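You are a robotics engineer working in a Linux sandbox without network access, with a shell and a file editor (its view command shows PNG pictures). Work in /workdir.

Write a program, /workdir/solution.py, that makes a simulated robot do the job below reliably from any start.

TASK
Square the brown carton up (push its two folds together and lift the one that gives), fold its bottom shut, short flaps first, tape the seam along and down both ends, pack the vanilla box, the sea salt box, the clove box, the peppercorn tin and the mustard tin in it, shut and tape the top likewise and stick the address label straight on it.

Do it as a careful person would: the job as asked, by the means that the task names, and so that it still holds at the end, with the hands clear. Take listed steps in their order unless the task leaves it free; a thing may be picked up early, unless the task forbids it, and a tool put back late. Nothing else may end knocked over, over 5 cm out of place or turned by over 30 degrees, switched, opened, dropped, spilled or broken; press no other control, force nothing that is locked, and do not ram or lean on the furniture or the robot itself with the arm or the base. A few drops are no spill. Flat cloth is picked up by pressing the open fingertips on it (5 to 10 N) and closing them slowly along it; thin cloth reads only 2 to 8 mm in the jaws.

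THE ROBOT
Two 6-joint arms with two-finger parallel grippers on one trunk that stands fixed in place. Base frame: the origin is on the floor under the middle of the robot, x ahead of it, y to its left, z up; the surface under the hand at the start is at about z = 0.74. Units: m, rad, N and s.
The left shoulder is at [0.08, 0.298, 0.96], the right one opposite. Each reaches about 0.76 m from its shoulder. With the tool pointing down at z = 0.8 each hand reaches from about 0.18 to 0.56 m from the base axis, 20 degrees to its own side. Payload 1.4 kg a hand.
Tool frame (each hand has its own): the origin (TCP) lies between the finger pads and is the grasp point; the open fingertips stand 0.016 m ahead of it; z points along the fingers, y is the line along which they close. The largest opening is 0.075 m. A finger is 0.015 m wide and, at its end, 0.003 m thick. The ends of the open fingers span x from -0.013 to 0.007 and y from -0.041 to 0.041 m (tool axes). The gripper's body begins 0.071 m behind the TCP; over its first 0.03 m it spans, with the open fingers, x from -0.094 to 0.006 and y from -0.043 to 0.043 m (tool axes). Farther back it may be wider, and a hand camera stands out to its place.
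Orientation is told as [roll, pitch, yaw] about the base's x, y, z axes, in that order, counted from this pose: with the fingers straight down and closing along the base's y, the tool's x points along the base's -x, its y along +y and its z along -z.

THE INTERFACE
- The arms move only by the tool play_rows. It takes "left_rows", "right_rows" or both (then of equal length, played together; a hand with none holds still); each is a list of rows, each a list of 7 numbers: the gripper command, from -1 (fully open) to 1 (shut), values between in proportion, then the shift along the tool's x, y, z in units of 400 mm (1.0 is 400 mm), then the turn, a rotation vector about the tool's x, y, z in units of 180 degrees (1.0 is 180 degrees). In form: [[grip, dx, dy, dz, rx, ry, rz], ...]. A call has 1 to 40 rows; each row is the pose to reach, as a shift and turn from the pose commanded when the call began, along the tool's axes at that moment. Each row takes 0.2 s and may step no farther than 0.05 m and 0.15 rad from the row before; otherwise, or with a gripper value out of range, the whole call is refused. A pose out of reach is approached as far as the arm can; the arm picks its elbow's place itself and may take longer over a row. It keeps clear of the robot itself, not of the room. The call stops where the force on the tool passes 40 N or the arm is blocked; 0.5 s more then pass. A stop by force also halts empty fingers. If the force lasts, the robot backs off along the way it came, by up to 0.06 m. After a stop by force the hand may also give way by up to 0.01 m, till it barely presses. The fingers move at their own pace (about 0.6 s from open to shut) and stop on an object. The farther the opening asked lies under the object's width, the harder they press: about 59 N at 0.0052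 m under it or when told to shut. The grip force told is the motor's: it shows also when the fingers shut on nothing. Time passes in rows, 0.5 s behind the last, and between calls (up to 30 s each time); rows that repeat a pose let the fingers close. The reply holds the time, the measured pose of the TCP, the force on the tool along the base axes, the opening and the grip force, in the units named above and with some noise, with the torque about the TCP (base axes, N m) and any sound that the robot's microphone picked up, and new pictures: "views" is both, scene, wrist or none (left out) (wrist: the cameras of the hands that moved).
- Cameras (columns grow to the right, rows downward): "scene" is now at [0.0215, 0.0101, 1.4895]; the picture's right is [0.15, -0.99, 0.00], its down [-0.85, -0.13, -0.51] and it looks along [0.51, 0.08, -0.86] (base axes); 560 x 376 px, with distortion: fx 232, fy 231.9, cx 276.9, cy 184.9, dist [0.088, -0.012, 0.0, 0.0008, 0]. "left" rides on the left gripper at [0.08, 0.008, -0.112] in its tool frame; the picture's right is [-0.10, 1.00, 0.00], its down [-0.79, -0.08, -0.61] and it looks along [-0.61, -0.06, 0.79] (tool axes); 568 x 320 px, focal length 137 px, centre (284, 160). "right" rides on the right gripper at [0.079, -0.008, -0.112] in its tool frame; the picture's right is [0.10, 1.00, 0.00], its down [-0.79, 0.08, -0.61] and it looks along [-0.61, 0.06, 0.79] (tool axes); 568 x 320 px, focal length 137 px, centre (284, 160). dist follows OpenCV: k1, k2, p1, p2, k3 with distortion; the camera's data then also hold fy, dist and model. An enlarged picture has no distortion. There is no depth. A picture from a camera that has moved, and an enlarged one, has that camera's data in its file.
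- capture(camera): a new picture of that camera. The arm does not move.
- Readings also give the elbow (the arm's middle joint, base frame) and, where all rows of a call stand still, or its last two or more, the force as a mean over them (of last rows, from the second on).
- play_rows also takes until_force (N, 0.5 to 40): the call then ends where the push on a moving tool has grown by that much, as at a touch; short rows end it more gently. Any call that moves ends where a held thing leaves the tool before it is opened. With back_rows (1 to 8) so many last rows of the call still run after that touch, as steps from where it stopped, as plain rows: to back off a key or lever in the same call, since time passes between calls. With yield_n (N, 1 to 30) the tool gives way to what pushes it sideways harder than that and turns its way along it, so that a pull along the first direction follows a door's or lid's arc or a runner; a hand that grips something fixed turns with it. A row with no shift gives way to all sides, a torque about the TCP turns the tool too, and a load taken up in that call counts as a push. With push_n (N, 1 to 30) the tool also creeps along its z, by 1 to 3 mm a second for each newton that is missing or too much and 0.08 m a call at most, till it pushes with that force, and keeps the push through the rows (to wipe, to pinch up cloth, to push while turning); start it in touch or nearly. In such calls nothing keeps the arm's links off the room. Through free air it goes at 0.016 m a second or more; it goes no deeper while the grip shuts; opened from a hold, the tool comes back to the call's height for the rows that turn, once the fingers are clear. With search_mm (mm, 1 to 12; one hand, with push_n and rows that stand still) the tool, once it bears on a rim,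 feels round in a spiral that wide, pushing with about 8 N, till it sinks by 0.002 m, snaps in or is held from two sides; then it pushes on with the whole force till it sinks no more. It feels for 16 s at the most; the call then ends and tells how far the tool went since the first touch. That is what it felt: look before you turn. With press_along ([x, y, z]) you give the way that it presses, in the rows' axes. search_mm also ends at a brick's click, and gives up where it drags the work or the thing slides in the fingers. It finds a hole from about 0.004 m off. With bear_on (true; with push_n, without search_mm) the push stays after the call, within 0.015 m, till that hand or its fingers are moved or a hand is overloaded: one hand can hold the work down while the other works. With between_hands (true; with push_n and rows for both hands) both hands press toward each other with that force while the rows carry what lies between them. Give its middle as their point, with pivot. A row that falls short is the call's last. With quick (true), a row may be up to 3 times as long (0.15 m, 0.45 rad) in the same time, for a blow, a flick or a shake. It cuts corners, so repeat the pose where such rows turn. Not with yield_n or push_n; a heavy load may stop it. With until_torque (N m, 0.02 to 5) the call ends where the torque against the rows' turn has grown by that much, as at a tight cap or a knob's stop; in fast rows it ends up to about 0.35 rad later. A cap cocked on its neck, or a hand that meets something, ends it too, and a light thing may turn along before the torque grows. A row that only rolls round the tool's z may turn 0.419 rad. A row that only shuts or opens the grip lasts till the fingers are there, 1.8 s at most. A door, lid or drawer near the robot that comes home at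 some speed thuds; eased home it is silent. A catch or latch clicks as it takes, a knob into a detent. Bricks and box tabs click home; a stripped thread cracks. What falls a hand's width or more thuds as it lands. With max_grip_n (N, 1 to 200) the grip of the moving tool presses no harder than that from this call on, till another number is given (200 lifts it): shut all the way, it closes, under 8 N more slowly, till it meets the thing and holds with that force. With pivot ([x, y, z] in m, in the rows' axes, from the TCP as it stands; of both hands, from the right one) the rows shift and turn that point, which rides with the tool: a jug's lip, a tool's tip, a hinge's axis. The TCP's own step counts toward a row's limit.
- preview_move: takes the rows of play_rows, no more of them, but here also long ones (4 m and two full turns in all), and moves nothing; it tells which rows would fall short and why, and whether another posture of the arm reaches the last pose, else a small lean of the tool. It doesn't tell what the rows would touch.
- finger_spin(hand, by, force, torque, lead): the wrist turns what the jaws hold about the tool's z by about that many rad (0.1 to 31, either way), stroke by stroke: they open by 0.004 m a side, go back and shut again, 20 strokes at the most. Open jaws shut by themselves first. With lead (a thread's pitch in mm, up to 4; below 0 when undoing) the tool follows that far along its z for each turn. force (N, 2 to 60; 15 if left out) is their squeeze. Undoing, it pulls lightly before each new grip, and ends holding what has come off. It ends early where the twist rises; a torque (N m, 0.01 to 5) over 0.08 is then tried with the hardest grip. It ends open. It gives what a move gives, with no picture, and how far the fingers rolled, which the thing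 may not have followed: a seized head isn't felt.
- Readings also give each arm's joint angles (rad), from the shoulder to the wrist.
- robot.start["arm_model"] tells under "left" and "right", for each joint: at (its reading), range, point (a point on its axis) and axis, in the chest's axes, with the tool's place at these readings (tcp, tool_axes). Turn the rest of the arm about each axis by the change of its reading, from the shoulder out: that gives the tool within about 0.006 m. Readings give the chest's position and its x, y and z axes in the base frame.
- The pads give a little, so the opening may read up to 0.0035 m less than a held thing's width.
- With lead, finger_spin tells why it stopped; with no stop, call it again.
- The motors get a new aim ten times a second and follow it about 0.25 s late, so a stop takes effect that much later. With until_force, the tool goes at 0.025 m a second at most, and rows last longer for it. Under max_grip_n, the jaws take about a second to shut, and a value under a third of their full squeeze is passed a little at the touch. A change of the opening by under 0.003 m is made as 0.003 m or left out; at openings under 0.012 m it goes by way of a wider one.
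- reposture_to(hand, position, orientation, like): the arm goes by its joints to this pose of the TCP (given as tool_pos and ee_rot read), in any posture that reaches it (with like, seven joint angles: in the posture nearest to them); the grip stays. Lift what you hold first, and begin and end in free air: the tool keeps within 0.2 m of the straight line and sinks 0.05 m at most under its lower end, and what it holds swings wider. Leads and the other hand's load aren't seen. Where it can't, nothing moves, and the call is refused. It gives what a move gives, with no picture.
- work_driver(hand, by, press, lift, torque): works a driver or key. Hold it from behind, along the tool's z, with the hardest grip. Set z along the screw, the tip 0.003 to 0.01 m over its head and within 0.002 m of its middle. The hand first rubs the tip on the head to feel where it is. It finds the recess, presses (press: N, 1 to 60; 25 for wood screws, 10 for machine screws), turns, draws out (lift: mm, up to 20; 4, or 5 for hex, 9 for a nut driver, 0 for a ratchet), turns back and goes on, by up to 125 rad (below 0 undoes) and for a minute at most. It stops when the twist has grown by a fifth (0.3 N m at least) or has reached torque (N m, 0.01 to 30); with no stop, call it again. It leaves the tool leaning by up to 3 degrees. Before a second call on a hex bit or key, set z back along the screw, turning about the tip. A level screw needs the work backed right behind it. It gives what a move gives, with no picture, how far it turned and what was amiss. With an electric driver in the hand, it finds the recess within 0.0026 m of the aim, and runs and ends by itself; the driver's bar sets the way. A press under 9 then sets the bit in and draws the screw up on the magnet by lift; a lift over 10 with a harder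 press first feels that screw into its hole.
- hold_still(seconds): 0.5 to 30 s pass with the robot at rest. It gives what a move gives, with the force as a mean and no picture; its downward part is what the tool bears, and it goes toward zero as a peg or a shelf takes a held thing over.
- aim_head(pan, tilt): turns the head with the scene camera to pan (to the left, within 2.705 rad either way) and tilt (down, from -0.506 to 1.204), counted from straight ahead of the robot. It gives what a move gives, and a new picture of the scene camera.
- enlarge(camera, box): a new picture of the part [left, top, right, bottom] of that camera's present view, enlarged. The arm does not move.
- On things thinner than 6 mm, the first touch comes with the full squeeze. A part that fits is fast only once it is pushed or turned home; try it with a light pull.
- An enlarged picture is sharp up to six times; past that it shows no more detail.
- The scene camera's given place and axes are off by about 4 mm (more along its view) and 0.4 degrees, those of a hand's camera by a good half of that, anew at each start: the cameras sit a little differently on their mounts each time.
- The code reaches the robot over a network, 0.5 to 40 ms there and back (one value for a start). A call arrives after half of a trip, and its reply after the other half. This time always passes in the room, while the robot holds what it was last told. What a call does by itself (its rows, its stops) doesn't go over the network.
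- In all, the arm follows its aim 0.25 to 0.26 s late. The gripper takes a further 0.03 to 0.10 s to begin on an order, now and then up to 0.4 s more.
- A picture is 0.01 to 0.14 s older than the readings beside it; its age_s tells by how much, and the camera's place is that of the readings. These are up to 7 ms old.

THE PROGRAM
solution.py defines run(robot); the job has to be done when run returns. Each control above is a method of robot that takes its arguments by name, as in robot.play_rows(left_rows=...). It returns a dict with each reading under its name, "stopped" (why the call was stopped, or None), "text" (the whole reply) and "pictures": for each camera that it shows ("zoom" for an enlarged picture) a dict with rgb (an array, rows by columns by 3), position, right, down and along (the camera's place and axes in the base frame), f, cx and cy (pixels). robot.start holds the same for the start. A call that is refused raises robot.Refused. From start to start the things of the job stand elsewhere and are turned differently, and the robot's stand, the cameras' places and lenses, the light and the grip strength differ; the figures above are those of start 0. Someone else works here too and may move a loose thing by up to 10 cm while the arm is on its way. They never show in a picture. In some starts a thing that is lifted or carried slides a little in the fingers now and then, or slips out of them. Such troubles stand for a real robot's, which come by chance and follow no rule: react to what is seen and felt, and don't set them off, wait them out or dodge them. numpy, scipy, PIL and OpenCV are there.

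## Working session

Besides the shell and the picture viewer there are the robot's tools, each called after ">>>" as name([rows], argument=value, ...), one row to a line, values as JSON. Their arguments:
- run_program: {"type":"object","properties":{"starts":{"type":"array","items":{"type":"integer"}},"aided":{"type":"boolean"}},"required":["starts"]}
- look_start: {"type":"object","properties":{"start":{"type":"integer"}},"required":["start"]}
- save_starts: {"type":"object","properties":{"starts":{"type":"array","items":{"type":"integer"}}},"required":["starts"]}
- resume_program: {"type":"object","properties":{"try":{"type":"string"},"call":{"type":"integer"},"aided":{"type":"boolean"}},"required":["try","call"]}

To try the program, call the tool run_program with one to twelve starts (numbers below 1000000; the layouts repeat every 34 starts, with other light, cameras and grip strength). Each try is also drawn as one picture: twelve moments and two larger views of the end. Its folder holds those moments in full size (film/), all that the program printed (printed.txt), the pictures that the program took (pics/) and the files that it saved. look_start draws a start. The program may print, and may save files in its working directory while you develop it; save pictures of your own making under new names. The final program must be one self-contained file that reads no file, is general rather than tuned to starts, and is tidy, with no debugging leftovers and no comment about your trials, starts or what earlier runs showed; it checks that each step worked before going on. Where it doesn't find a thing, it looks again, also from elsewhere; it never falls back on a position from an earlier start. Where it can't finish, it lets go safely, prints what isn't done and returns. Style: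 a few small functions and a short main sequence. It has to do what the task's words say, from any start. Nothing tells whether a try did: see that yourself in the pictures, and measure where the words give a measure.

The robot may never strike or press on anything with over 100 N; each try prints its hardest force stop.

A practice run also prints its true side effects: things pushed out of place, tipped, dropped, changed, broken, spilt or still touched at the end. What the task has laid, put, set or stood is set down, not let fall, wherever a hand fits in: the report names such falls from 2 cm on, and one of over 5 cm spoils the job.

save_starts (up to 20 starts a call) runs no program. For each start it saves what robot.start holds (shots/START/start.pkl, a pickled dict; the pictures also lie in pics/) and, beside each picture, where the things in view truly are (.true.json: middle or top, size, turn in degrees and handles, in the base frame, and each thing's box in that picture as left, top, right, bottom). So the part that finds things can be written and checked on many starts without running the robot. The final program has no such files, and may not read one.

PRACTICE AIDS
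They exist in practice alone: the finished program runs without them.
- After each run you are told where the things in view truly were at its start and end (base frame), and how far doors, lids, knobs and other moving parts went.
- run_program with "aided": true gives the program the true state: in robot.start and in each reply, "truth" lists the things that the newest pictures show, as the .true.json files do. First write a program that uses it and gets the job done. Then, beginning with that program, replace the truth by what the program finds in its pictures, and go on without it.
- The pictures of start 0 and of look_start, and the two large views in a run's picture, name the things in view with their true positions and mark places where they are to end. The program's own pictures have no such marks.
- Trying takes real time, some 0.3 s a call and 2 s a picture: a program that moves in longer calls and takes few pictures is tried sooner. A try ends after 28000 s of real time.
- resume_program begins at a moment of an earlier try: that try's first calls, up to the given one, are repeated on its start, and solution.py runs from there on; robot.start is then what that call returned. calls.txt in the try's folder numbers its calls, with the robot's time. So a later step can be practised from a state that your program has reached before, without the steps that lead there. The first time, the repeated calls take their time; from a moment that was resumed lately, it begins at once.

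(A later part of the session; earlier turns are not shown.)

>>> run_program(starts=[46,42,36,54,41,35], aided=true)

```text
start 46: the program ran to its end; ended at 274 s after 146 calls; force stops 1, the hardest at 40 N; side effects: none; picture: runs/055_start46/film.png
truly, at the start (base frame, m): brown carton middle [0.418, -0.033, 0.742], turned -98.0 degrees; vanilla box middle [0.5, 0.251, 0.753], turned 38.0 degrees; brown carton inside top [0.374, -0.027, 0.818], turned -98.0 degrees; sea salt box middle [0.614, 0.358, 0.76], turned 168.0 degrees; clove box middle [0.351, 0.291, 0.758], turned 5.0 degrees; peppercorn tin middle [0.592, 0.125, 0.76], turned -121.0 degrees; mustard tin middle [0.67, 0.277, 0.76], turned 153.0 degrees; address label middle [0.589, -0.274, 0.815], turned -120.0 degrees; brown carton front bottom flap middle [0.331, -0.021, 0.742], turned to 0.0 degrees (shut 90.0, open 0.0); brown carton left bottom flap middle [0.339, 0.009, 0.748], turned to 0.0 degrees (shut 90.0, open 0.0); brown carton back bottom flap middle [0.309, -0.169, 0.751], turned to 0.0 degrees (shut 90.0, open 0.0); brown carton left wall middle [0.423, -0.003, 0.748], turned to 2.0 degrees (shut 90.0, open 0.0); brown carton back wall middle [0.397, -0.182, 0.751], turned to 178.0 degrees (shut 90.0, open 0.0); brown carton left top flap middle [0.507, -0.016, 0.748], turned to 0.0 degrees (shut 90.0, open 0.0); brown carton front top flap middle [0.506, -0.046, 0.742], turned to 0.0 degrees (shut 90.0, open 0.0); brown carton back top flap middle [0.485, -0.194, 0.751], turned to 0.0 degrees (shut 90.0, open 0.0)
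truly, at the end (base frame, m): brown carton middle [0.373, 0.04, 0.742], turned -80.0 degrees; vanilla box middle [0.558, 0.278, 0.753], turned 0.0 degrees; brown carton inside top [0.329, 0.032, 0.818], turned -80.0 degrees; sea salt box middle [0.352, 0.415, 0.76], turned -159.0 degrees; clove box middle [0.351, 0.291, 0.758], turned 5.0 degrees; peppercorn tin middle [0.432, 0.263, 0.76], turned -102.0 degrees; mustard tin middle [0.453, 0.359, 0.76], turned -145.0 degrees; address label middle [0.589, -0.274, 0.815], turned -120.0 degrees; brown carton back bottom flap middle [0.31, -0.123, 0.751], turned to 0.0 degrees (shut 90.0, open 0.0); brown carton right wall middle [0.403, -0.138, 0.744], turned to 2.0 degrees (shut 90.0, open 0.0); brown carton back wall middle [0.398, -0.108, 0.751], turned to 178.0 degrees (shut 90.0, open 0.0); brown carton left wall middle [0.368, 0.07, 0.748], turned to 2.0 degrees (shut 90.0, open 0.0); brown carton left bottom flap middle [0.284, 0.056, 0.748], turned to 0.0 degrees (shut 90.0, open 0.0); brown carton left top flap middle [0.452, 0.084, 0.748], turned to 0.0 degrees (shut 90.0, open 0.0); label feeder middle [0.612, -0.287, 0.777], turned -120.0 degrees; brown carton back top flap middle [0.485, -0.093, 0.751], turned to 0.0 degrees (shut 90.0, open 0.0)
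truly, parts that move: brown carton front bottom flap turns from 90 (shut) to 0 (open) degrees: 0 at the start, 0 to 0.1 on the way, 0.1 at the end; brown carton left bottom flap turns from 90 (shut) to 0 (open) degrees: 0 at the start, 0 to 0 on the way, 0 at the end; brown carton back bottom flap turns from 90 (shut) to 0 (open) degrees: 0 at the start, 0 to 0 on the way, 0 at the end; brown carton left wall turns from 90 (shut) to 0 (open) degrees: 2 at the start, 2 to 10.6 on the way, 2 at the end; brown carton back wall turns from 90 (shut) to 0 (open) degrees: 178 at the start, 169.4 to 178 on the way, 178 at the end; brown carton left top flap turns from 90 (shut) to 0 (open) degrees: 0 at the start, 0 to 0 on the way, 0 at the end; brown carton front top flap turns from 90 (shut) to 0 (open) degrees: 0 at the start, 0 to 0.1 on the way, 0.1 at the end; brown carton back top flap turns from 90 (shut) to 0 (open) degrees: 0 at the start, 0 to 0 on the way, 0 at the end
#105 199s Trying again: the folds did not give
#119 226s Trying again: the folds did not give
#129 242s STOP stopped in row 3 (right hand): the force on the tool passed its limit at 40 N (the readings are from after the stop); the commanded pose is now the me
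#129 242s Trying again: stopped in row 3 (right hand): the force on the tool passed its limit at 40 N (the readings are from after the stop); the commanded pose is now the measured one
#143 267s Stopped: the folds did not give. Not done: squaring the carton, shutting its bottom, taping its bottom, packing it, shutting its top, taping its top, putting the tape gun back, sticking the label on.
#146 274s END cpu 36 TRUE[0.373 0.04  0.819] y9.5 up+y tilt0 sh178.0 bot ?,0,0,? top ?,0,0,?

start 42: the program ran to its end; ended at 945 s after 562 calls; force stops 0; side effects: none; picture: runs/055_start42/film.png
truly, at the start (base frame, m): vanilla box middle [0.588, 0.232, 0.753], turned -150.0 degrees; brown carton inside top [0.387, 0.09, 0.818], turned -95.0 degrees; sea salt box middle [0.586, 0.435, 0.76], turned -33.0 degrees; clove box middle [0.659, 0.057, 0.758], turned 163.0 degrees; peppercorn tin middle [0.473, 0.44, 0.76], turned -22.0 degrees; mustard tin middle [0.391, 0.261, 0.76], turned -157.0 degrees; address label middle [0.6, -0.275, 0.815], turned -90.0 degrees; brown carton back bottom flap middle [0.329, -0.056, 0.751], turned to 0.0 degrees (shut 90.0, open 0.0); brown carton back wall middle [0.418, -0.064, 0.751], turned to 178.0 degrees (shut 90.0, open 0.0); brown carton front bottom flap middle [0.343, 0.094, 0.742], turned to 0.0 degrees (shut 90.0, open 0.0); brown carton left bottom flap middle [0.35, 0.123, 0.748], turned to 0.0 degrees (shut 90.0, open 0.0); brown carton back top flap middle [0.506, -0.072, 0.751], turned to 0.0 degrees (shut 90.0, open 0.0); brown carton left wall middle [0.435, 0.115, 0.748], turned to 2.0 degrees (shut 90.0, open 0.0); brown carton front top flap middle [0.52, 0.077, 0.742], turned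 to 0.0 degrees (shut 90.0, open 0.0); brown carton left top flap middle [0.519, 0.107, 0.748], turned to 0.0 degrees (shut 90.0, open 0.0)
truly, at the end (base frame, m): brown carton middle [0.438, 0.095, 0.742], turned -92.0 degrees; vanilla box middle [0.571, 0.356, 0.753], turned -180.0 degrees; brown carton inside top [0.394, 0.096, 0.818], turned -92.0 degrees; sea salt box middle [0.356, 0.419, 0.76], turned 21.0 degrees; clove box middle [0.44, 0.517, 0.758], turned -160.0 degrees; peppercorn tin middle [0.473, 0.44, 0.76], turned -22.0 degrees; mustard tin middle [0.338, 0.536, 0.76], turned -134.0 degrees; address label middle [0.6, -0.275, 0.815], turned -90.0 degrees; brown carton left bottom flap middle [0.354, 0.128, 0.748], turned to 0.0 degrees (shut 90.0, open 0.0); red tape gun middle [0.494, -0.398, 0.769], turned 5.0 degrees; brown carton left wall middle [0.439, 0.125, 0.748], turned to 2.0 degrees (shut 90.0, open 0.0); brown carton front bottom flap middle [0.35, 0.098, 0.742], turned to 0.1 degrees (shut 90.0, open 0.0); brown carton right bottom flap middle [0.348, -0.083, 0.744], turned to 0.0 degrees (shut 90.0, open 0.0); brown carton back bottom flap middle [0.345, -0.052, 0.751], turned to 0.0 degrees (shut 90.0, open 0.0); brown carton right wall middle [0.433, -0.085, 0.744], turned to 2.0 degrees (shut 90.0, open 0.0); brown carton left top flap middle [0.524, 0.123, 0.748], turned to 0.0 degrees (shut 90.0, open 0.0)
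truly, parts that move: brown carton back bottom flap turns from 90 (shut) to 0 (open) degrees: 0 at the start, 0 to 0 on the way, 0 at the end; brown carton back wall turns from 90 (shut) to 0 (open) degrees: 178 at the start, 178 to 178 on the way, 178 at the end; brown carton front bottom flap turns from 90 (shut) to 0 (open) degrees: 0 at the start, 0 to 0.1 on the way, 0.1 at the end; brown carton left bottom flap turns from 90 (shut) to 0 (open) degrees: 0 at the start, 0 to 0 on the way, 0 at the end; brown carton back top flap turns from 90 (shut) to 0 (open) degrees: 0 at the start, 0 to 0 on the way, 0 at the end; brown carton left wall turns from 90 (shut) to 0 (open) degrees: 2 at the start, 2 to 2 on the way, 2 at the end; brown carton front top flap turns from 90 (shut) to 0 (open) degrees: 0 at the start, 0 to 0.1 on the way, 0.1 at the end; brown carton left top flap turns from 90 (shut) to 0 (open) degrees: 0 at the start, 0 to 0 on the way, 0 at the end
#45 100s Trying again: the hand did not get the sea salt box
#231 403s Trying again: the flat carton does not slide into place
#342 584s Trying again: the flat carton does not slide into place
#448 758s Trying again: the flat carton does not slide into place
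#559 938s Stopped: the flat carton does not slide into place. Not done: squaring the carton, shutting its bottom, taping its bottom, packing it, shutting its top, taping its top, putting the tape gun back, sticking the label on.
#562 945s END cpu 72 TRUE[0.438 0.095 0.819] y-1.7 up+y tilt0 sh178.0 bot 0,0,0,? top ?,0,?,?

start 36: the program ran to its end; ended at 1114 s after 481 calls; force stops 0; side effects: none; picture: runs/055_start36/film.png
truly, at the start (base frame, m): brown carton middle [0.46, 0.045, 0.742], turned -85.0 degrees; vanilla box middle [0.485, 0.243, 0.753], turned -90.0 degrees; brown carton inside top [0.415, 0.041, 0.818], turned -85.0 degrees; sea salt box middle [0.586, 0.288, 0.76], turned -109.0 degrees; clove box middle [0.622, 0.393, 0.758], turned 25.0 degrees; peppercorn tin middle [0.607, 0.178, 0.76], turned 97.0 degrees; mustard tin middle [0.4, 0.292, 0.76], turned 102.0 degrees; address label middle [0.683, -0.312, 0.815], turned -75.0 degrees; brown carton back bottom flap middle [0.383, -0.112, 0.751], turned to 0.0 degrees (shut 90.0, open 0.0); brown carton front bottom flap middle [0.371, 0.038, 0.742], turned to 0.0 degrees (shut 90.0, open 0.0); brown carton back wall middle [0.472, -0.105, 0.751], turned to 178.0 degrees (shut 90.0, open 0.0); brown carton left bottom flap middle [0.373, 0.068, 0.748], turned to 0.0 degrees (shut 90.0, open 0.0); brown carton left wall middle [0.457, 0.075, 0.748], turned to 2.0 degrees (shut 90.0, open 0.0); brown carton back top flap middle [0.56, -0.098, 0.751], turned to 0.0 degrees (shut 90.0, open 0.0); brown carton front top flap middle [0.548, 0.052, 0.742], turned to 0.0 degrees (shut 90.0, open 0.0); brown carton left top flap middle [0.542, 0.081, 0.748], turned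 to 0.0 degrees (shut 90.0, open 0.0)
truly, at the end (base frame, m): brown carton middle [0.504, 0.08, 0.742], turned -93.0 degrees; vanilla box middle [0.436, 0.419, 0.753], turned -160.0 degrees; sea salt box middle [0.586, 0.288, 0.76], turned -109.0 degrees; clove box middle [0.622, 0.393, 0.758], turned 25.0 degrees; peppercorn tin middle [0.492, 0.34, 0.76], turned 97.0 degrees; mustard tin middle [0.4, 0.292, 0.76], turned 102.0 degrees; address label middle [0.683, -0.312, 0.815], turned -75.0 degrees; brown carton left bottom flap middle [0.423, 0.156, 0.81], turned to 0.7 degrees (shut 90.0, open 0.0); brown carton left wall middle [0.508, 0.151, 0.811], turned to 61.7 degrees (shut 90.0, open 0.0); brown carton back bottom flap middle [0.411, 0.015, 0.877], turned to 1.5 degrees (shut 90.0, open 0.0); brown carton right bottom flap middle [0.411, -0.057, 0.809], turned to -0.0 degrees (shut 90.0, open 0.0); brown carton right wall middle [0.496, -0.062, 0.809], turned to 61.7 degrees (shut 90.0, open 0.0); brown carton front bottom flap middle [0.415, 0.085, 0.742], turned to 0.2 degrees (shut 90.0, open 0.0); brown carton back wall middle [0.5, 0.009, 0.878], turned to 118.3 degrees (shut 90.0, open 0.0); brown carton left top flap middle [0.593, 0.147, 0.811], turned to -0.6 degrees (shut 90.0, open 0.0); brown carton right top flap middle [0.581, -0.066, 0.809], turned to -0.0 degrees (shut 90.0, open 0.0)
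truly, parts that move: brown carton back bottom flap turns from 90 (shut) to 0 (open) degrees: 0 at the start, 0 to 1.5 on the way, 1.5 at the end; brown carton front bottom flap turns from 90 (shut) to 0 (open) degrees: 0 at the start, 0 to 0.3 on the way, 0.2 at the end; brown carton back wall turns from 90 (shut) to 0 (open) degrees: 178 at the start, 45 to 178 on the way, 118.3 at the end; brown carton left bottom flap turns from 90 (shut) to 0 (open) degrees: 0 at the start, 0 to 0.7 on the way, 0.7 at the end; brown carton left wall turns from 90 (shut) to 0 (open) degrees: 2 at the start, 2 to 135 on the way, 61.7 at the end; brown carton back top flap turns from 90 (shut) to 0 (open) degrees: 0 at the start, 0 to 0 on the way, 0 at the end; brown carton front top flap turns from 90 (shut) to 0 (open) degrees: 0 at the start, 0 to 1.2 on the way, 1.1 at the end; brown carton left top flap turns from 90 (shut) to 0 (open) degrees: 0 at the start, -0.6 to 0 on the way, -0.6 at the end
#72 150s Trying again: the folds did not give
#223 566s Trying again: the carton does not turn into place
#308 746s Trying again: the carton does not turn into place
#393 926s Trying again: the carton does not turn into place
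#478 1107s Stopped: the carton does not turn into place. Not done: shutting its bottom, taping its bottom, packing it, shutting its top, taping its top, putting the tape gun back, sticking the label on.
#481 1114s END cpu 119 TRUE[0.504 0.08  0.819] y-3.3 up+y tilt0 sh118.3 bot 0,1,2,-0 top ?,-1,?,?

start 54: the program ran to its end; ended at 210 s after 103 calls; force stops 1, the hardest at 40 N; side effects: none; picture: runs/055_start54/film.png
truly, at the start (base frame, m): vanilla box middle [0.423, 0.378, 0.753], turned -109.0 degrees; brown carton inside top [0.372, 0.089, 0.818], turned -73.0 degrees; sea salt box middle [0.563, 0.198, 0.76], turned -26.0 degrees; clove box middle [0.516, 0.343, 0.758], turned 58.0 degrees; peppercorn tin middle [0.692, 0.374, 0.76], turned 6.0 degrees; mustard tin middle [0.333, 0.406, 0.76], turned 78.0 degrees; address label middle [0.645, -0.306, 0.815], turned -102.0 degrees; brown carton back bottom flap middle [0.372, -0.067, 0.751], turned to 0.0 degrees (shut 90.0, open 0.0); brown carton front bottom flap middle [0.33, 0.076, 0.742], turned to 0.0 degrees (shut 90.0, open 0.0); brown carton left bottom flap middle [0.325, 0.106, 0.748], turned to 0.0 degrees (shut 90.0, open 0.0); brown carton back wall middle [0.458, -0.042, 0.751], turned to 178.0 degrees (shut 90.0, open 0.0); brown carton left wall middle [0.406, 0.131, 0.748], turned to 2.0 degrees (shut 90.0, open 0.0); brown carton left top flap middle [0.488, 0.155, 0.748], turned to 0.0 degrees (shut 90.0, open 0.0); brown carton back top flap middle [0.543, -0.017, 0.751], turned to 0.0 degrees (shut 90.0, open 0.0); brown carton front top flap middle [0.5, 0.127, 0.742], turned to 0.0 degrees (shut 90.0, open 0.0)
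truly, at the end (base frame, m): brown carton middle [0.413, 0.104, 0.742], turned -73.0 degrees; vanilla box middle [0.423, 0.378, 0.753], turned -109.0 degrees; brown carton inside top [0.37, 0.091, 0.818], turned -73.0 degrees; sea salt box middle [0.504, 0.476, 0.76], turned 21.0 degrees; clove box middle [0.516, 0.343, 0.758], turned 58.0 degrees; peppercorn tin middle [0.692, 0.374, 0.76], turned 6.0 degrees; mustard tin middle [0.333, 0.406, 0.76], turned 78.0 degrees; address label middle [0.645, -0.306, 0.815], turned -102.0 degrees; brown carton left wall middle [0.404, 0.133, 0.748], turned to 2.0 degrees (shut 90.0, open 0.0); brown carton left bottom flap middle [0.323, 0.109, 0.748], turned to 0.0 degrees (shut 90.0, open 0.0); brown carton left top flap middle [0.485, 0.157, 0.748], turned to -0.0 degrees (shut 90.0, open 0.0); brown carton right bottom flap middle [0.383, -0.093, 0.744], turned to -0.0 degrees (shut 90.0, open 0.0); brown carton front bottom flap middle [0.328, 0.079, 0.742], turned to 0.0 degrees (shut 90.0, open 0.0); brown carton back bottom flap middle [0.371, -0.065, 0.751], turned to 0.0 degrees (shut 90.0, open 0.0); brown carton front top flap middle [0.498, 0.13, 0.742], turned to 0.0 degrees (shut 90.0, open 0.0); red tape gun middle [0.55, -0.469, 0.769], turned 3.0 degrees
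truly, parts that move: brown carton back bottom flap turns from 90 (shut) to 0 (open) degrees: 0 at the start, 0 to 0 on the way, 0 at the end; brown carton front bottom flap turns from 90 (shut) to 0 (open) degrees: 0 at the start, 0 to 0.1 on the way, 0 at the end; brown carton left bottom flap turns from 90 (shut) to 0 (open) degrees: 0 at the start, 0 to 0 on the way, 0 at the end; brown carton back wall turns from 90 (shut) to 0 (open) degrees: 178 at the start, 165.9 to 178 on the way, 178 at the end; brown carton left wall turns from 90 (shut) to 0 (open) degrees: 2 at the start, 2 to 14.1 on the way, 2 at the end; brown carton left top flap turns from 90 (shut) to 0 (open) degrees: 0 at the start, 0 to 0 on the way, -0 at the end; brown carton back top flap turns from 90 (shut) to 0 (open) degrees: 0 at the start, 0 to 0 on the way, 0 at the end; brown carton front top flap turns from 90 (shut) to 0 (open) degrees: 0 at the start, 0 to 0 on the way, 0 at the end
#62 133s Trying again: the folds did not give
#76 160s Trying again: the folds did not give
#86 177s STOP stopped in row 3 (left hand): the force on the tool passed its limit at 40 N (the readings are from after the stop); the commanded pose is now the mea
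#86 177s Trying again: stopped in row 3 (left hand): the force on the tool passed its limit at 40 N (the readings are from after the stop); the commanded pose is now the measured one
#100 203s Stopped: the folds did not give. Not done: squaring the carton, shutting its bottom, taping its bottom, packing it, shutting its top, taping its top, putting the tape gun back, sticking the label on.
#103 210s END cpu 32 TRUE[0.413 0.104 0.819] y16.6 up+y tilt0 sh178.0 bot 0,0,0,? top 0,-0,?,?

start 41: the program ran to its end; ended at 654 s after 273 calls; force stops 0; side effects: none; picture: runs/055_start41/film.png
truly, at the start (base frame, m): brown carton middle [0.393, -0.087, 0.742], turned -17.0 degrees; vanilla box middle [0.556, 0.184, 0.753], turned 14.0 degrees; brown carton inside top [0.38, -0.13, 0.818], turned -17.0 degrees; sea salt box middle [0.439, 0.26, 0.76], turned 97.0 degrees; clove box middle [0.376, 0.369, 0.758], turned 5.0 degrees; peppercorn tin middle [0.255, 0.151, 0.76], turned -137.0 degrees; mustard tin middle [0.288, 0.351, 0.76], turned -136.0 degrees; address label middle [0.587, -0.356, 0.815], turned -103.0 degrees; brown carton left bottom flap middle [0.339, -0.159, 0.748], turned to 0.0 degrees (shut 90.0, open 0.0); brown carton left wall middle [0.364, -0.078, 0.748], turned to 2.0 degrees (shut 90.0, open 0.0); brown carton front bottom flap middle [0.367, -0.172, 0.742], turned to 0.0 degrees (shut 90.0, open 0.0); brown carton left top flap middle [0.388, 0.003, 0.748], turned to 0.0 degrees (shut 90.0, open 0.0); brown carton front top flap middle [0.418, -0.002, 0.742], turned to 0.0 degrees (shut 90.0, open 0.0); brown carton back bottom flap middle [0.51, -0.215, 0.751], turned to 0.0 degrees (shut 90.0, open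 0.0); brown carton back wall middle [0.536, -0.13, 0.751], turned to 178.0 degrees (shut 90.0, open 0.0); brown carton back top flap middle [0.562, -0.045, 0.751], turned to 0.0 degrees (shut 90.0, open 0.0)
truly, at the end (base frame, m): brown carton middle [0.445, -0.042, 0.866], turned -28.0 degrees; vanilla box middle [0.498, 0.378, 0.753], turned 19.0 degrees; brown carton inside top [0.482, 0.026, 0.911], turned -28.0 degrees; sea salt box middle [0.439, 0.26, 0.76], turned 97.0 degrees; clove box middle [0.376, 0.369, 0.758], turned 5.0 degrees; peppercorn tin middle [0.344, 0.261, 0.76], turned -61.0 degrees; mustard tin middle [0.288, 0.351, 0.76], turned -136.0 degrees; address label middle [0.587, -0.356, 0.815], turned -103.0 degrees; brown carton left wall middle [0.391, 0.075, 0.866], turned to 87.5 degrees (shut 90.0, open 0.0); brown carton left bottom flap middle [0.424, 0.056, 0.913], turned to 90.6 degrees (shut 90.0, open 0.0); brown carton back bottom flap middle [0.51, 0.065, 0.942], turned to 49.9 degrees (shut 90.0, open 0.0); brown carton front bottom flap middle [0.46, -0.015, 0.94], turned to 53.2 degrees (shut 90.0, open 0.0); brown carton back wall middle [0.524, 0.09, 0.866], turned to 92.5 degrees (shut 90.0, open 0.0); brown carton left top flap middle [0.39, 0.076, 0.782], turned to -1.3 degrees (shut 90.0, open 0.0); red tape gun middle [0.502, -0.516, 0.769], turned 40.0 degrees; brown carton front top flap middle [0.446, -0.041, 0.778], turned to 1.3 degrees (shut 90.0, open 0.0)
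truly, parts that move: brown carton left bottom flap turns from 90 (shut) to 0 (open) degrees: 0 at the start, 0 to 149.4 on the way, 90.6 at the end; brown carton left wall turns from 90 (shut) to 0 (open) degrees: 2 at the start, 2 to 135 on the way, 87.5 at the end; brown carton front bottom flap turns from 90 (shut) to 0 (open) degrees: 0 at the start, -8.8 to 90.3 on the way, 53.2 at the end; brown carton left top flap turns from 90 (shut) to 0 (open) degrees: 0 at the start, -1.4 to 0.4 on the way, -1.3 at the end; brown carton front top flap turns from 90 (shut) to 0 (open) degrees: 0 at the start, -0.4 to 4.7 on the way, 1.3 at the end; brown carton back bottom flap turns from 90 (shut) to 0 (open) degrees: 0 at the start, -8.8 to 90.3 on the way, 49.9 at the end; brown carton back wall turns from 90 (shut) to 0 (open) degrees: 178 at the start, 45 to 178 on the way, 92.5 at the end; brown carton back top flap turns from 90 (shut) to 0 (open) degrees: 0 at the start, 0 to 6.2 on the way, 5.2 at the end
#44 100s Trying again: the hand did not get the vanilla box
#122 235s Trying again: the folds did not give
#136 262s Trying again: the folds did not give
#271 650s Stopped: the long flaps do not stay down. Not done: taping its bottom, packing it, shutting its top, taping its top, putting the tape gun back, sticking the label on.
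#273 654s END cpu 41 TRUE[0.482 0.026 0.866] y61.6 up-z tilt0 sh92.5 bot 53,91,50,? top 1,-1,?,?

start 35: the program ran to its end; ended at 748 s after 434 calls; force stops 2, the hardest at 40 N; side effects: pc vanilla broken; picture: runs/055_start35/film.png
truly, at the start (base frame, m): brown carton middle [0.28, 0.075, 0.742], turned -79.0 degrees; vanilla box middle [0.496, 0.252, 0.753], turned 93.0 degrees; brown carton inside top [0.236, 0.066, 0.818], turned -79.0 degrees; sea salt box middle [0.577, 0.37, 0.76], turned -152.0 degrees; clove box middle [0.532, 0.118, 0.758], turned -177.0 degrees; peppercorn tin middle [0.241, 0.431, 0.76], turned 174.0 degrees; mustard tin middle [0.354, 0.27, 0.76], turned 170.0 degrees; address label middle [0.55, -0.254, 0.815], turned -85.0 degrees; brown carton back wall middle [0.308, -0.072, 0.751], turned to 178.0 degrees (shut 90.0, open 0.0); brown carton back bottom flap middle [0.221, -0.089, 0.751], turned to 0.0 degrees (shut 90.0, open 0.0); brown carton left wall middle [0.274, 0.104, 0.748], turned to 2.0 degrees (shut 90.0, open 0.0); brown carton front bottom flap middle [0.193, 0.058, 0.742], turned to 0.0 degrees (shut 90.0, open 0.0); brown carton left bottom flap middle [0.191, 0.089, 0.748], turned to 0.0 degrees (shut 90.0, open 0.0); brown carton back top flap middle [0.395, -0.056, 0.751], turned to 0.0 degrees (shut 90.0, open 0.0); brown carton front top flap middle [0.367, 0.091, 0.742], turned to 0.0 degrees (shut 90.0, open 0.0); brown carton left top flap middle [0.358, 0.12, 0.748], turned to 0.0 degrees (shut 90.0, open 0.0)
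truly, at the end (base frame, m): vanilla box middle [0.536, 0.359, 0.753], turned 0.0 degrees; brown carton inside top [0.218, 0.052, 0.818], turned -52.0 degrees; sea salt box middle [0.358, 0.536, 0.76], turned -141.0 degrees; clove box middle [0.335, 0.413, 0.758], turned -160.0 degrees; peppercorn tin middle [0.241, 0.431, 0.76], turned 174.0 degrees; mustard tin middle [0.443, 0.458, 0.76], turned -172.0 degrees; address label middle [0.55, -0.254, 0.815], turned -85.0 degrees; red tape gun middle [0.416, -0.429, 0.769], turned -9.0 degrees; brown carton left top flap middle [0.301, 0.156, 0.748], turned to -0.0 degrees (shut 90.0, open 0.0); brown carton front top flap middle [0.323, 0.135, 0.742], turned to 0.4 degrees (shut 90.0, open 0.0); brown carton back bottom flap middle [0.277, -0.093, 0.751], turned to 0.0 degrees (shut 90.0, open 0.0); brown carton left wall middle [0.234, 0.104, 0.748], turned to 2.0 degrees (shut 90.0, open 0.0); label feeder middle [0.576, -0.252, 0.777], turned -85.0 degrees; brown carton back wall middle [0.346, -0.037, 0.751], turned to 178.0 degrees (shut 90.0, open 0.0); brown carton left bottom flap middle [0.168, 0.051, 0.748], turned to -0.2 degrees (shut 90.0, open 0.0); brown carton back top flap middle [0.416, 0.018, 0.751], turned to 0.0 degrees (shut 90.0, open 0.0)
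truly, parts that move: brown carton back wall turns from 90 (shut) to 0 (open) degrees: 178 at the start, 178 to 178 on the way, 178 at the end; brown carton back bottom flap turns from 90 (shut) to 0 (open) degrees: 0 at the start, 0 to 0 on the way, 0 at the end; brown carton left wall turns from 90 (shut) to 0 (open) degrees: 2 at the start, 2 to 2 on the way, 2 at the end; brown carton front bottom flap turns from 90 (shut) to 0 (open) degrees: 0 at the start, 0 to 0.1 on the way, 0.1 at the end; brown carton left bottom flap turns from 90 (shut) to 0 (open) degrees: 0 at the start, -0.2 to 0 on the way, -0.2 at the end; brown carton back top flap turns from 90 (shut) to 0 (open) degrees: 0 at the start, -0.2 to 0.6 on the way, 0 at the end; brown carton front top flap turns from 90 (shut) to 0 (open) degrees: 0 at the start, -0.1 to 0.6 on the way, 0.4 at the end; brown carton left top flap turns from 90 (shut) to 0 (open) degrees: 0 at the start, -0.2 to 0.4 on the way, -0 at the end
#63 127s heard: crack
#141 258s STOP stopped in row 3 (right hand): the force on the tool passed its limit at 40 N (the readings are from after the stop); the commanded pose is now the me
#141 258s Trying again: stopped in row 3 (right hand): the force on the tool passed its limit at 40 N (the readings are from after the stop); the commanded pose is now the measured one
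#156 281s STOP stopped in row 2 (right hand): the force on the tool passed its limit at 40 N (the readings are from after the stop); the commanded pose is now the me
#156 281s Trying again: stopped in row 2 (right hand): the force on the tool passed its limit at 40 N (the readings are from after the stop); the commanded pose is now the measured one
#291 506s Trying again: the flat carton does not slide into place
#431 741s Stopped: the flat carton does not slide into place. Not done: squaring the carton, shutting its bottom, taping its bottom, packing it, shutting its top, taping its top, putting the tape gun back, sticking the label on.
#434 748s END cpu 68 TRUE[0.253 0.08  0.819] y38.4 up+y tilt0 sh178.0 bot ?,-0,0,? top 0,-0,0,?
```

```bash
cd /workdir
grep -E "^#(5[89]|6[0-4]) " runs/055_start35/moves.txt | cut -c1-130; grep -E "^#63 " runs/055_start35/replies.txt | tr '|' '\n' | grep -E "left_(w|f)|heard"; sed -n '/^ *#5[5-9] /,/^ *#66 /p' runs/055_start35/log.txt | cut -c1-100 | head -12
```

```text
#58 116s 7 rows L[0.441 0.456 0.82 ] e[ 1 -4 -2] w73 R[ 0.25  -0.45   1.097] e[ 0 -1 -1] w75 F[-1  0 -1] F[ 0  0 -1] TRUE[0.28  0.
#59 122s 16 rows L[0.49  0.241 0.829] e[-1 -3 -4] w62 R[ 0.25  -0.45   1.097] e[ 0 -1 -1] w75 F[ 1  0 -1] F[ 0  2 -2] TRUE[0.28  0
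#60 123s 2 rows L[0.492 0.244 0.832] e[1 0 0] w62 R[ 0.25  -0.45   1.097] e[ 0 -1 -1] w75 F[ 2 -1 -1] F[ 0  0 -1] TRUE[0.28  0.075
#62 125s 6 rows L[0.498 0.258 0.767] e[3 3 4] w62 R[ 0.25  -0.45   1.097] e[ 0 -1 -1] w75 F[1 0 1] F[0 1 0] TRUE[0.28  0.075 0.819
#63 127s 5 rows L[0.498 0.258 0.767] e[3 3 4] w27 R[ 0.25  -0.45   1.097] e[ 0 -1 -1] w75 F[-3 -1  1] F[ 0  0 -1] TRUE[0.28  0.075
#64 128s 3 rows L[0.495 0.258 0.813] e[0 3 0] w27 R[ 0.25  -0.45   1.097] e[ 0 -1 -1] w75 F[-2  0 -2] F[0 0 0] TRUE[0.28  0.075 0.
 left_wrist_force: [-2.9, -0.6, 1.2] 
 left_width: 0.0273 
 left_finger_force: 55.1 
 heard: crack
   #56 112s lay mustard tin/left . 0.073 .
    #58 116s end lay TRUE[0.28  0.075 0.819] y10.7 up+y tilt0 sh178.0 bot ?,?,?,? top 0,0,?,?
   #58 116s end shift TRUE[0.28  0.075 0.819] y10.7 up+y tilt0 sh178.0 bot ?,?,?,? top 0,0,?,?
  #58 116s shift vanilla box .
   #58 116s pick vanilla box/left .
    #61 123s sight True vani(-1,4,0) met0.97
    #63 127s heard: crack
    #64 128s end pick TRUE[0.28  0.075 0.819] y10.8 up+y tilt0 sh178.0 bot 0,0,?,? top 0,0,0,?
   #66 133s lay vanilla box/left . 0.052000000000000005 .
```

```bash
cd /workdir; grep -E "^#(5[0-9]|6[0-2]) " runs/055_start54/moves.txt | sed -e 's/tilt/t/; s/ bot.*//; s/up+y//' | cut -c1-200; cat old/dev_old/x_sq.py | head -50
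```

```text
#50 111s 12 rows L[0.323 0.307 1.043] e[ 3 -3  3] w66 R[ 0.244 -0.442  1.088] e[ 0 -1  0] w75 F[1 2 2] F[ 0 -1  0] TRUE[0.413 0.102 0.819] y17.2  t0 sh178.0
#51 113s 8 rows L[0.323 0.307 1.043] e[ 3 -3  3] w66 R[ 0.318 -0.31   1.043] e[-2  0  3] w75 F[1 2 2] F[1 0 3] TRUE[0.413 0.101 0.819] y17.3  t0 sh178.0
#54 116s 10 rows L[0.373 0.213 0.768] e[ 3 -2  1] w0 R[ 0.325 -0.299  1.028] e[-2  1  3] w75 F[0 2 3] F[-1  0  1] TRUE[0.413 0.101 0.819] y17.3  t0 sh178.0
#55 120s 14 rows L[0.373 0.213 0.768] e[ 3 -2  1] w0 R[ 0.484 -0.154  0.772] e[ 0  0 -2] w9 F[0 0 1] F[-3  0  1] TRUE[0.413 0.101 0.819] y17.3  t0 sh178.0
#56 121s 2 rows L[0.369 0.214 0.766] e[-1  0 -1] w0 R[ 0.484 -0.153  0.775] e[0 1 0] w9 F[ 0 -1  0] F[-4 -1  1] TRUE[0.413 0.101 0.819] y17.3  t0 sh178.0
#57 122s 3 rows L[0.364 0.215 0.74 ] e[-7  0 -2] w0 R[ 0.484 -0.153  0.749] e[ 0  0 -1] w9 F[-1  2  6] F[0 0 1] TRUE[0.413 0.101 0.819] y17.3  t0 sh178.0
#58 123s 3 rows L[0.367 0.197 0.742] e[-3 -4  2] w0 R[ 0.474 -0.14   0.748] e[-3  2 -1] w9 F[-1  3  4] F[ 2 -2  0] TRUE[0.413 0.102 0.819] y17.1  t0 sh178.0
#59 124s 2 rows L[0.367 0.196 0.742] e[-3 -6  2] w0 R[ 0.472 -0.138  0.749] e[-4  5  2] w8 F[-4  7  5] F[ 0 -6  0] TRUE[0.413 0.102 0.819] y17.0  t0 sh178.0
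#60 127s 13 rows L[0.367 0.196 0.742] e[-3 -5  2] w0 R[ 0.472 -0.133  0.801] e[-1 -3 -1] w9 F[-2  5  5] F[ 2 -6 -2] TRUE[0.411 0.109 0.828] y17.1  t6 sh171.0
#61 130s 10 rows L[0.368 0.199 0.74 ] e[-3 -3  0] w0 R[ 0.474 -0.119  0.843] e[ 10 -17  -3] w8 F[-2  4  5] F[ 5 -8  1] TRUE[0.409 0.122 0.84 ] y18.1  t13 sh171.2
#62 133s 12 rows L[0.368 0.199 0.74 ] e[-3 -3  0] w0 R[ 0.474 -0.139  0.752] e[-2  3  3] w9 F[-3  4  5] F[ 0 -1  1] TRUE[0.413 0.103 0.819] y17.2  t0 sh175.9

def T(b, n): return b.robot.truth[n]
def wall(b):
    for n, x in b.robot.truth.items():
        if n.endswith('left wall') or n.endswith('right wall'): return x['now']
def shift_item(b, h, name, to, yaw=0, pitch=-10):
    R = rz(yaw) @ ry(pitch) @ DOWN; h.tip = np.zeros(3)
    for k in range(3):
        p = T(b, name)['centre'][:2]
        b.move({h: way(V(*p, .86), R, opening=OPEN)}); b.settle(h)
        b.move({h: [way(V(*p, .764)), way(opening=SHUT, rows=4)]}, .1)
        if h.width > .02: break
        b.move({h: way(V(*p, .86), R, opening=OPEN)}); cap(b, 'w', h.side)
    b.move({h: [way(V(*p, .85)), way(V(*to, .85)), way(V(*to, .765)), way(opening=OPEN, rows=4), way(V(*to, .88))]}, .15)
def square(b, x=.441, y=-.007, rl=33, w=.009):
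    L, R = b.left, b.right
    RL = rx(-rl) @ ry(-15) @ DOWN; RR = rx(38) @ ry(-15) @ DOWN
    yl = y + .105; yr = y - .255
    L.tip = V(.004, -.003, .016); R.tip = V(.004, .003 + w/2, .016)
    b.move({L: way((x + .005, yl + .012, .86), RL, opening=0), R: way((x + .005, yr - .012, .86), RR, opening=w)})
    b.move({L: way((x + .005, yl + .012, .765)), R: way((x + .005, yr - .012, .77))}, .1); b.settle(L, R); show(b)
    b.move({L: way((x + .005, yl + .012, .742), push=(0, 0, -1)), R: way((x + .005, yr - .012, .747), push=(0, 0, -1))}, .05); show(b)
    zl = L.pose()[0][2]; zr = R.pose()[0][2]
    snap(b, 'a0', V(x, y - .05, .8))
    b.move({L: way((x, yl, zl), push=(0, -3, -1.5)), R: way((x, yr, zr), push=(0, 3, -1.5))}, .03); show(b); print(tr(b))
    for F, z in ((8, .0), (8, .015), (11, .015), (14, .015), (17, .015), (22, .02)):
        s = z/.36
        b.move({L: way(push=(0, -F, F*s - 1)), R: way((x, yr, zr + z), push=(0, F, -F*s + .5))}, .03); print(F, z, tr(b))
        if wall(b) > 4: break
    else: raise Failed('no')
    show(b)
    b.sq = (x, y, zr, zl)
    arc(b, [(11, F), (13, F), (15, F), (17, F - 2), (20, 7), (24, 5)])
    arc(b, [(t, 4) for t in range(28, 61, 4)])
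    arc(b, [(t, 3) for t in range(62, 91, 4)])
def corner(b, th):
    x, y, zr, zl = b.sq
    return V(x, y - .105 - .15*np.cos(th*DEG), zr - .005 + .15*np.sin(th*DEG))
def arc(b, ths):
    L, R = b.hands; x, y, zr, zl = b.sq; rs, ls = [], []
    for th, F in ths:
        f = corner(b, th); d = unit(V(x, y + .105, zl) - f)
        rs.append(way(f, push=F*d)); ls.append(way(push=-F*d*Y - 2*Z))
    b.move({R: rs, L: ls}); show(b, hs='R'); print(tr(b))
```

```bash
cd /workdir && wc -l src/*.py && ls runs | tail -20
```

```text
   286 src/a_motion.py
   138 src/b_space.py
   223 src/c_sight.py
   143 src/d_things.py
   147 src/e_bench.py
    89 src/f_survey.py
   177 src/g_items.py
   228 src/h_carton.py
   113 src/i_flaps.py
   167 src/j_tape.py
    66 src/k_label.py
    96 src/l_main.py
   145 src/z_dev.py
  2018 total
051_start34
052_start38
052_start40
052_start42
052_start43
052_start45
052_start46
052_start47
052_start49
052_start50
052_start51
052_start54
053_start34
054_start34
055_start35
055_start36
055_start41
055_start42
055_start46
055_start54
```

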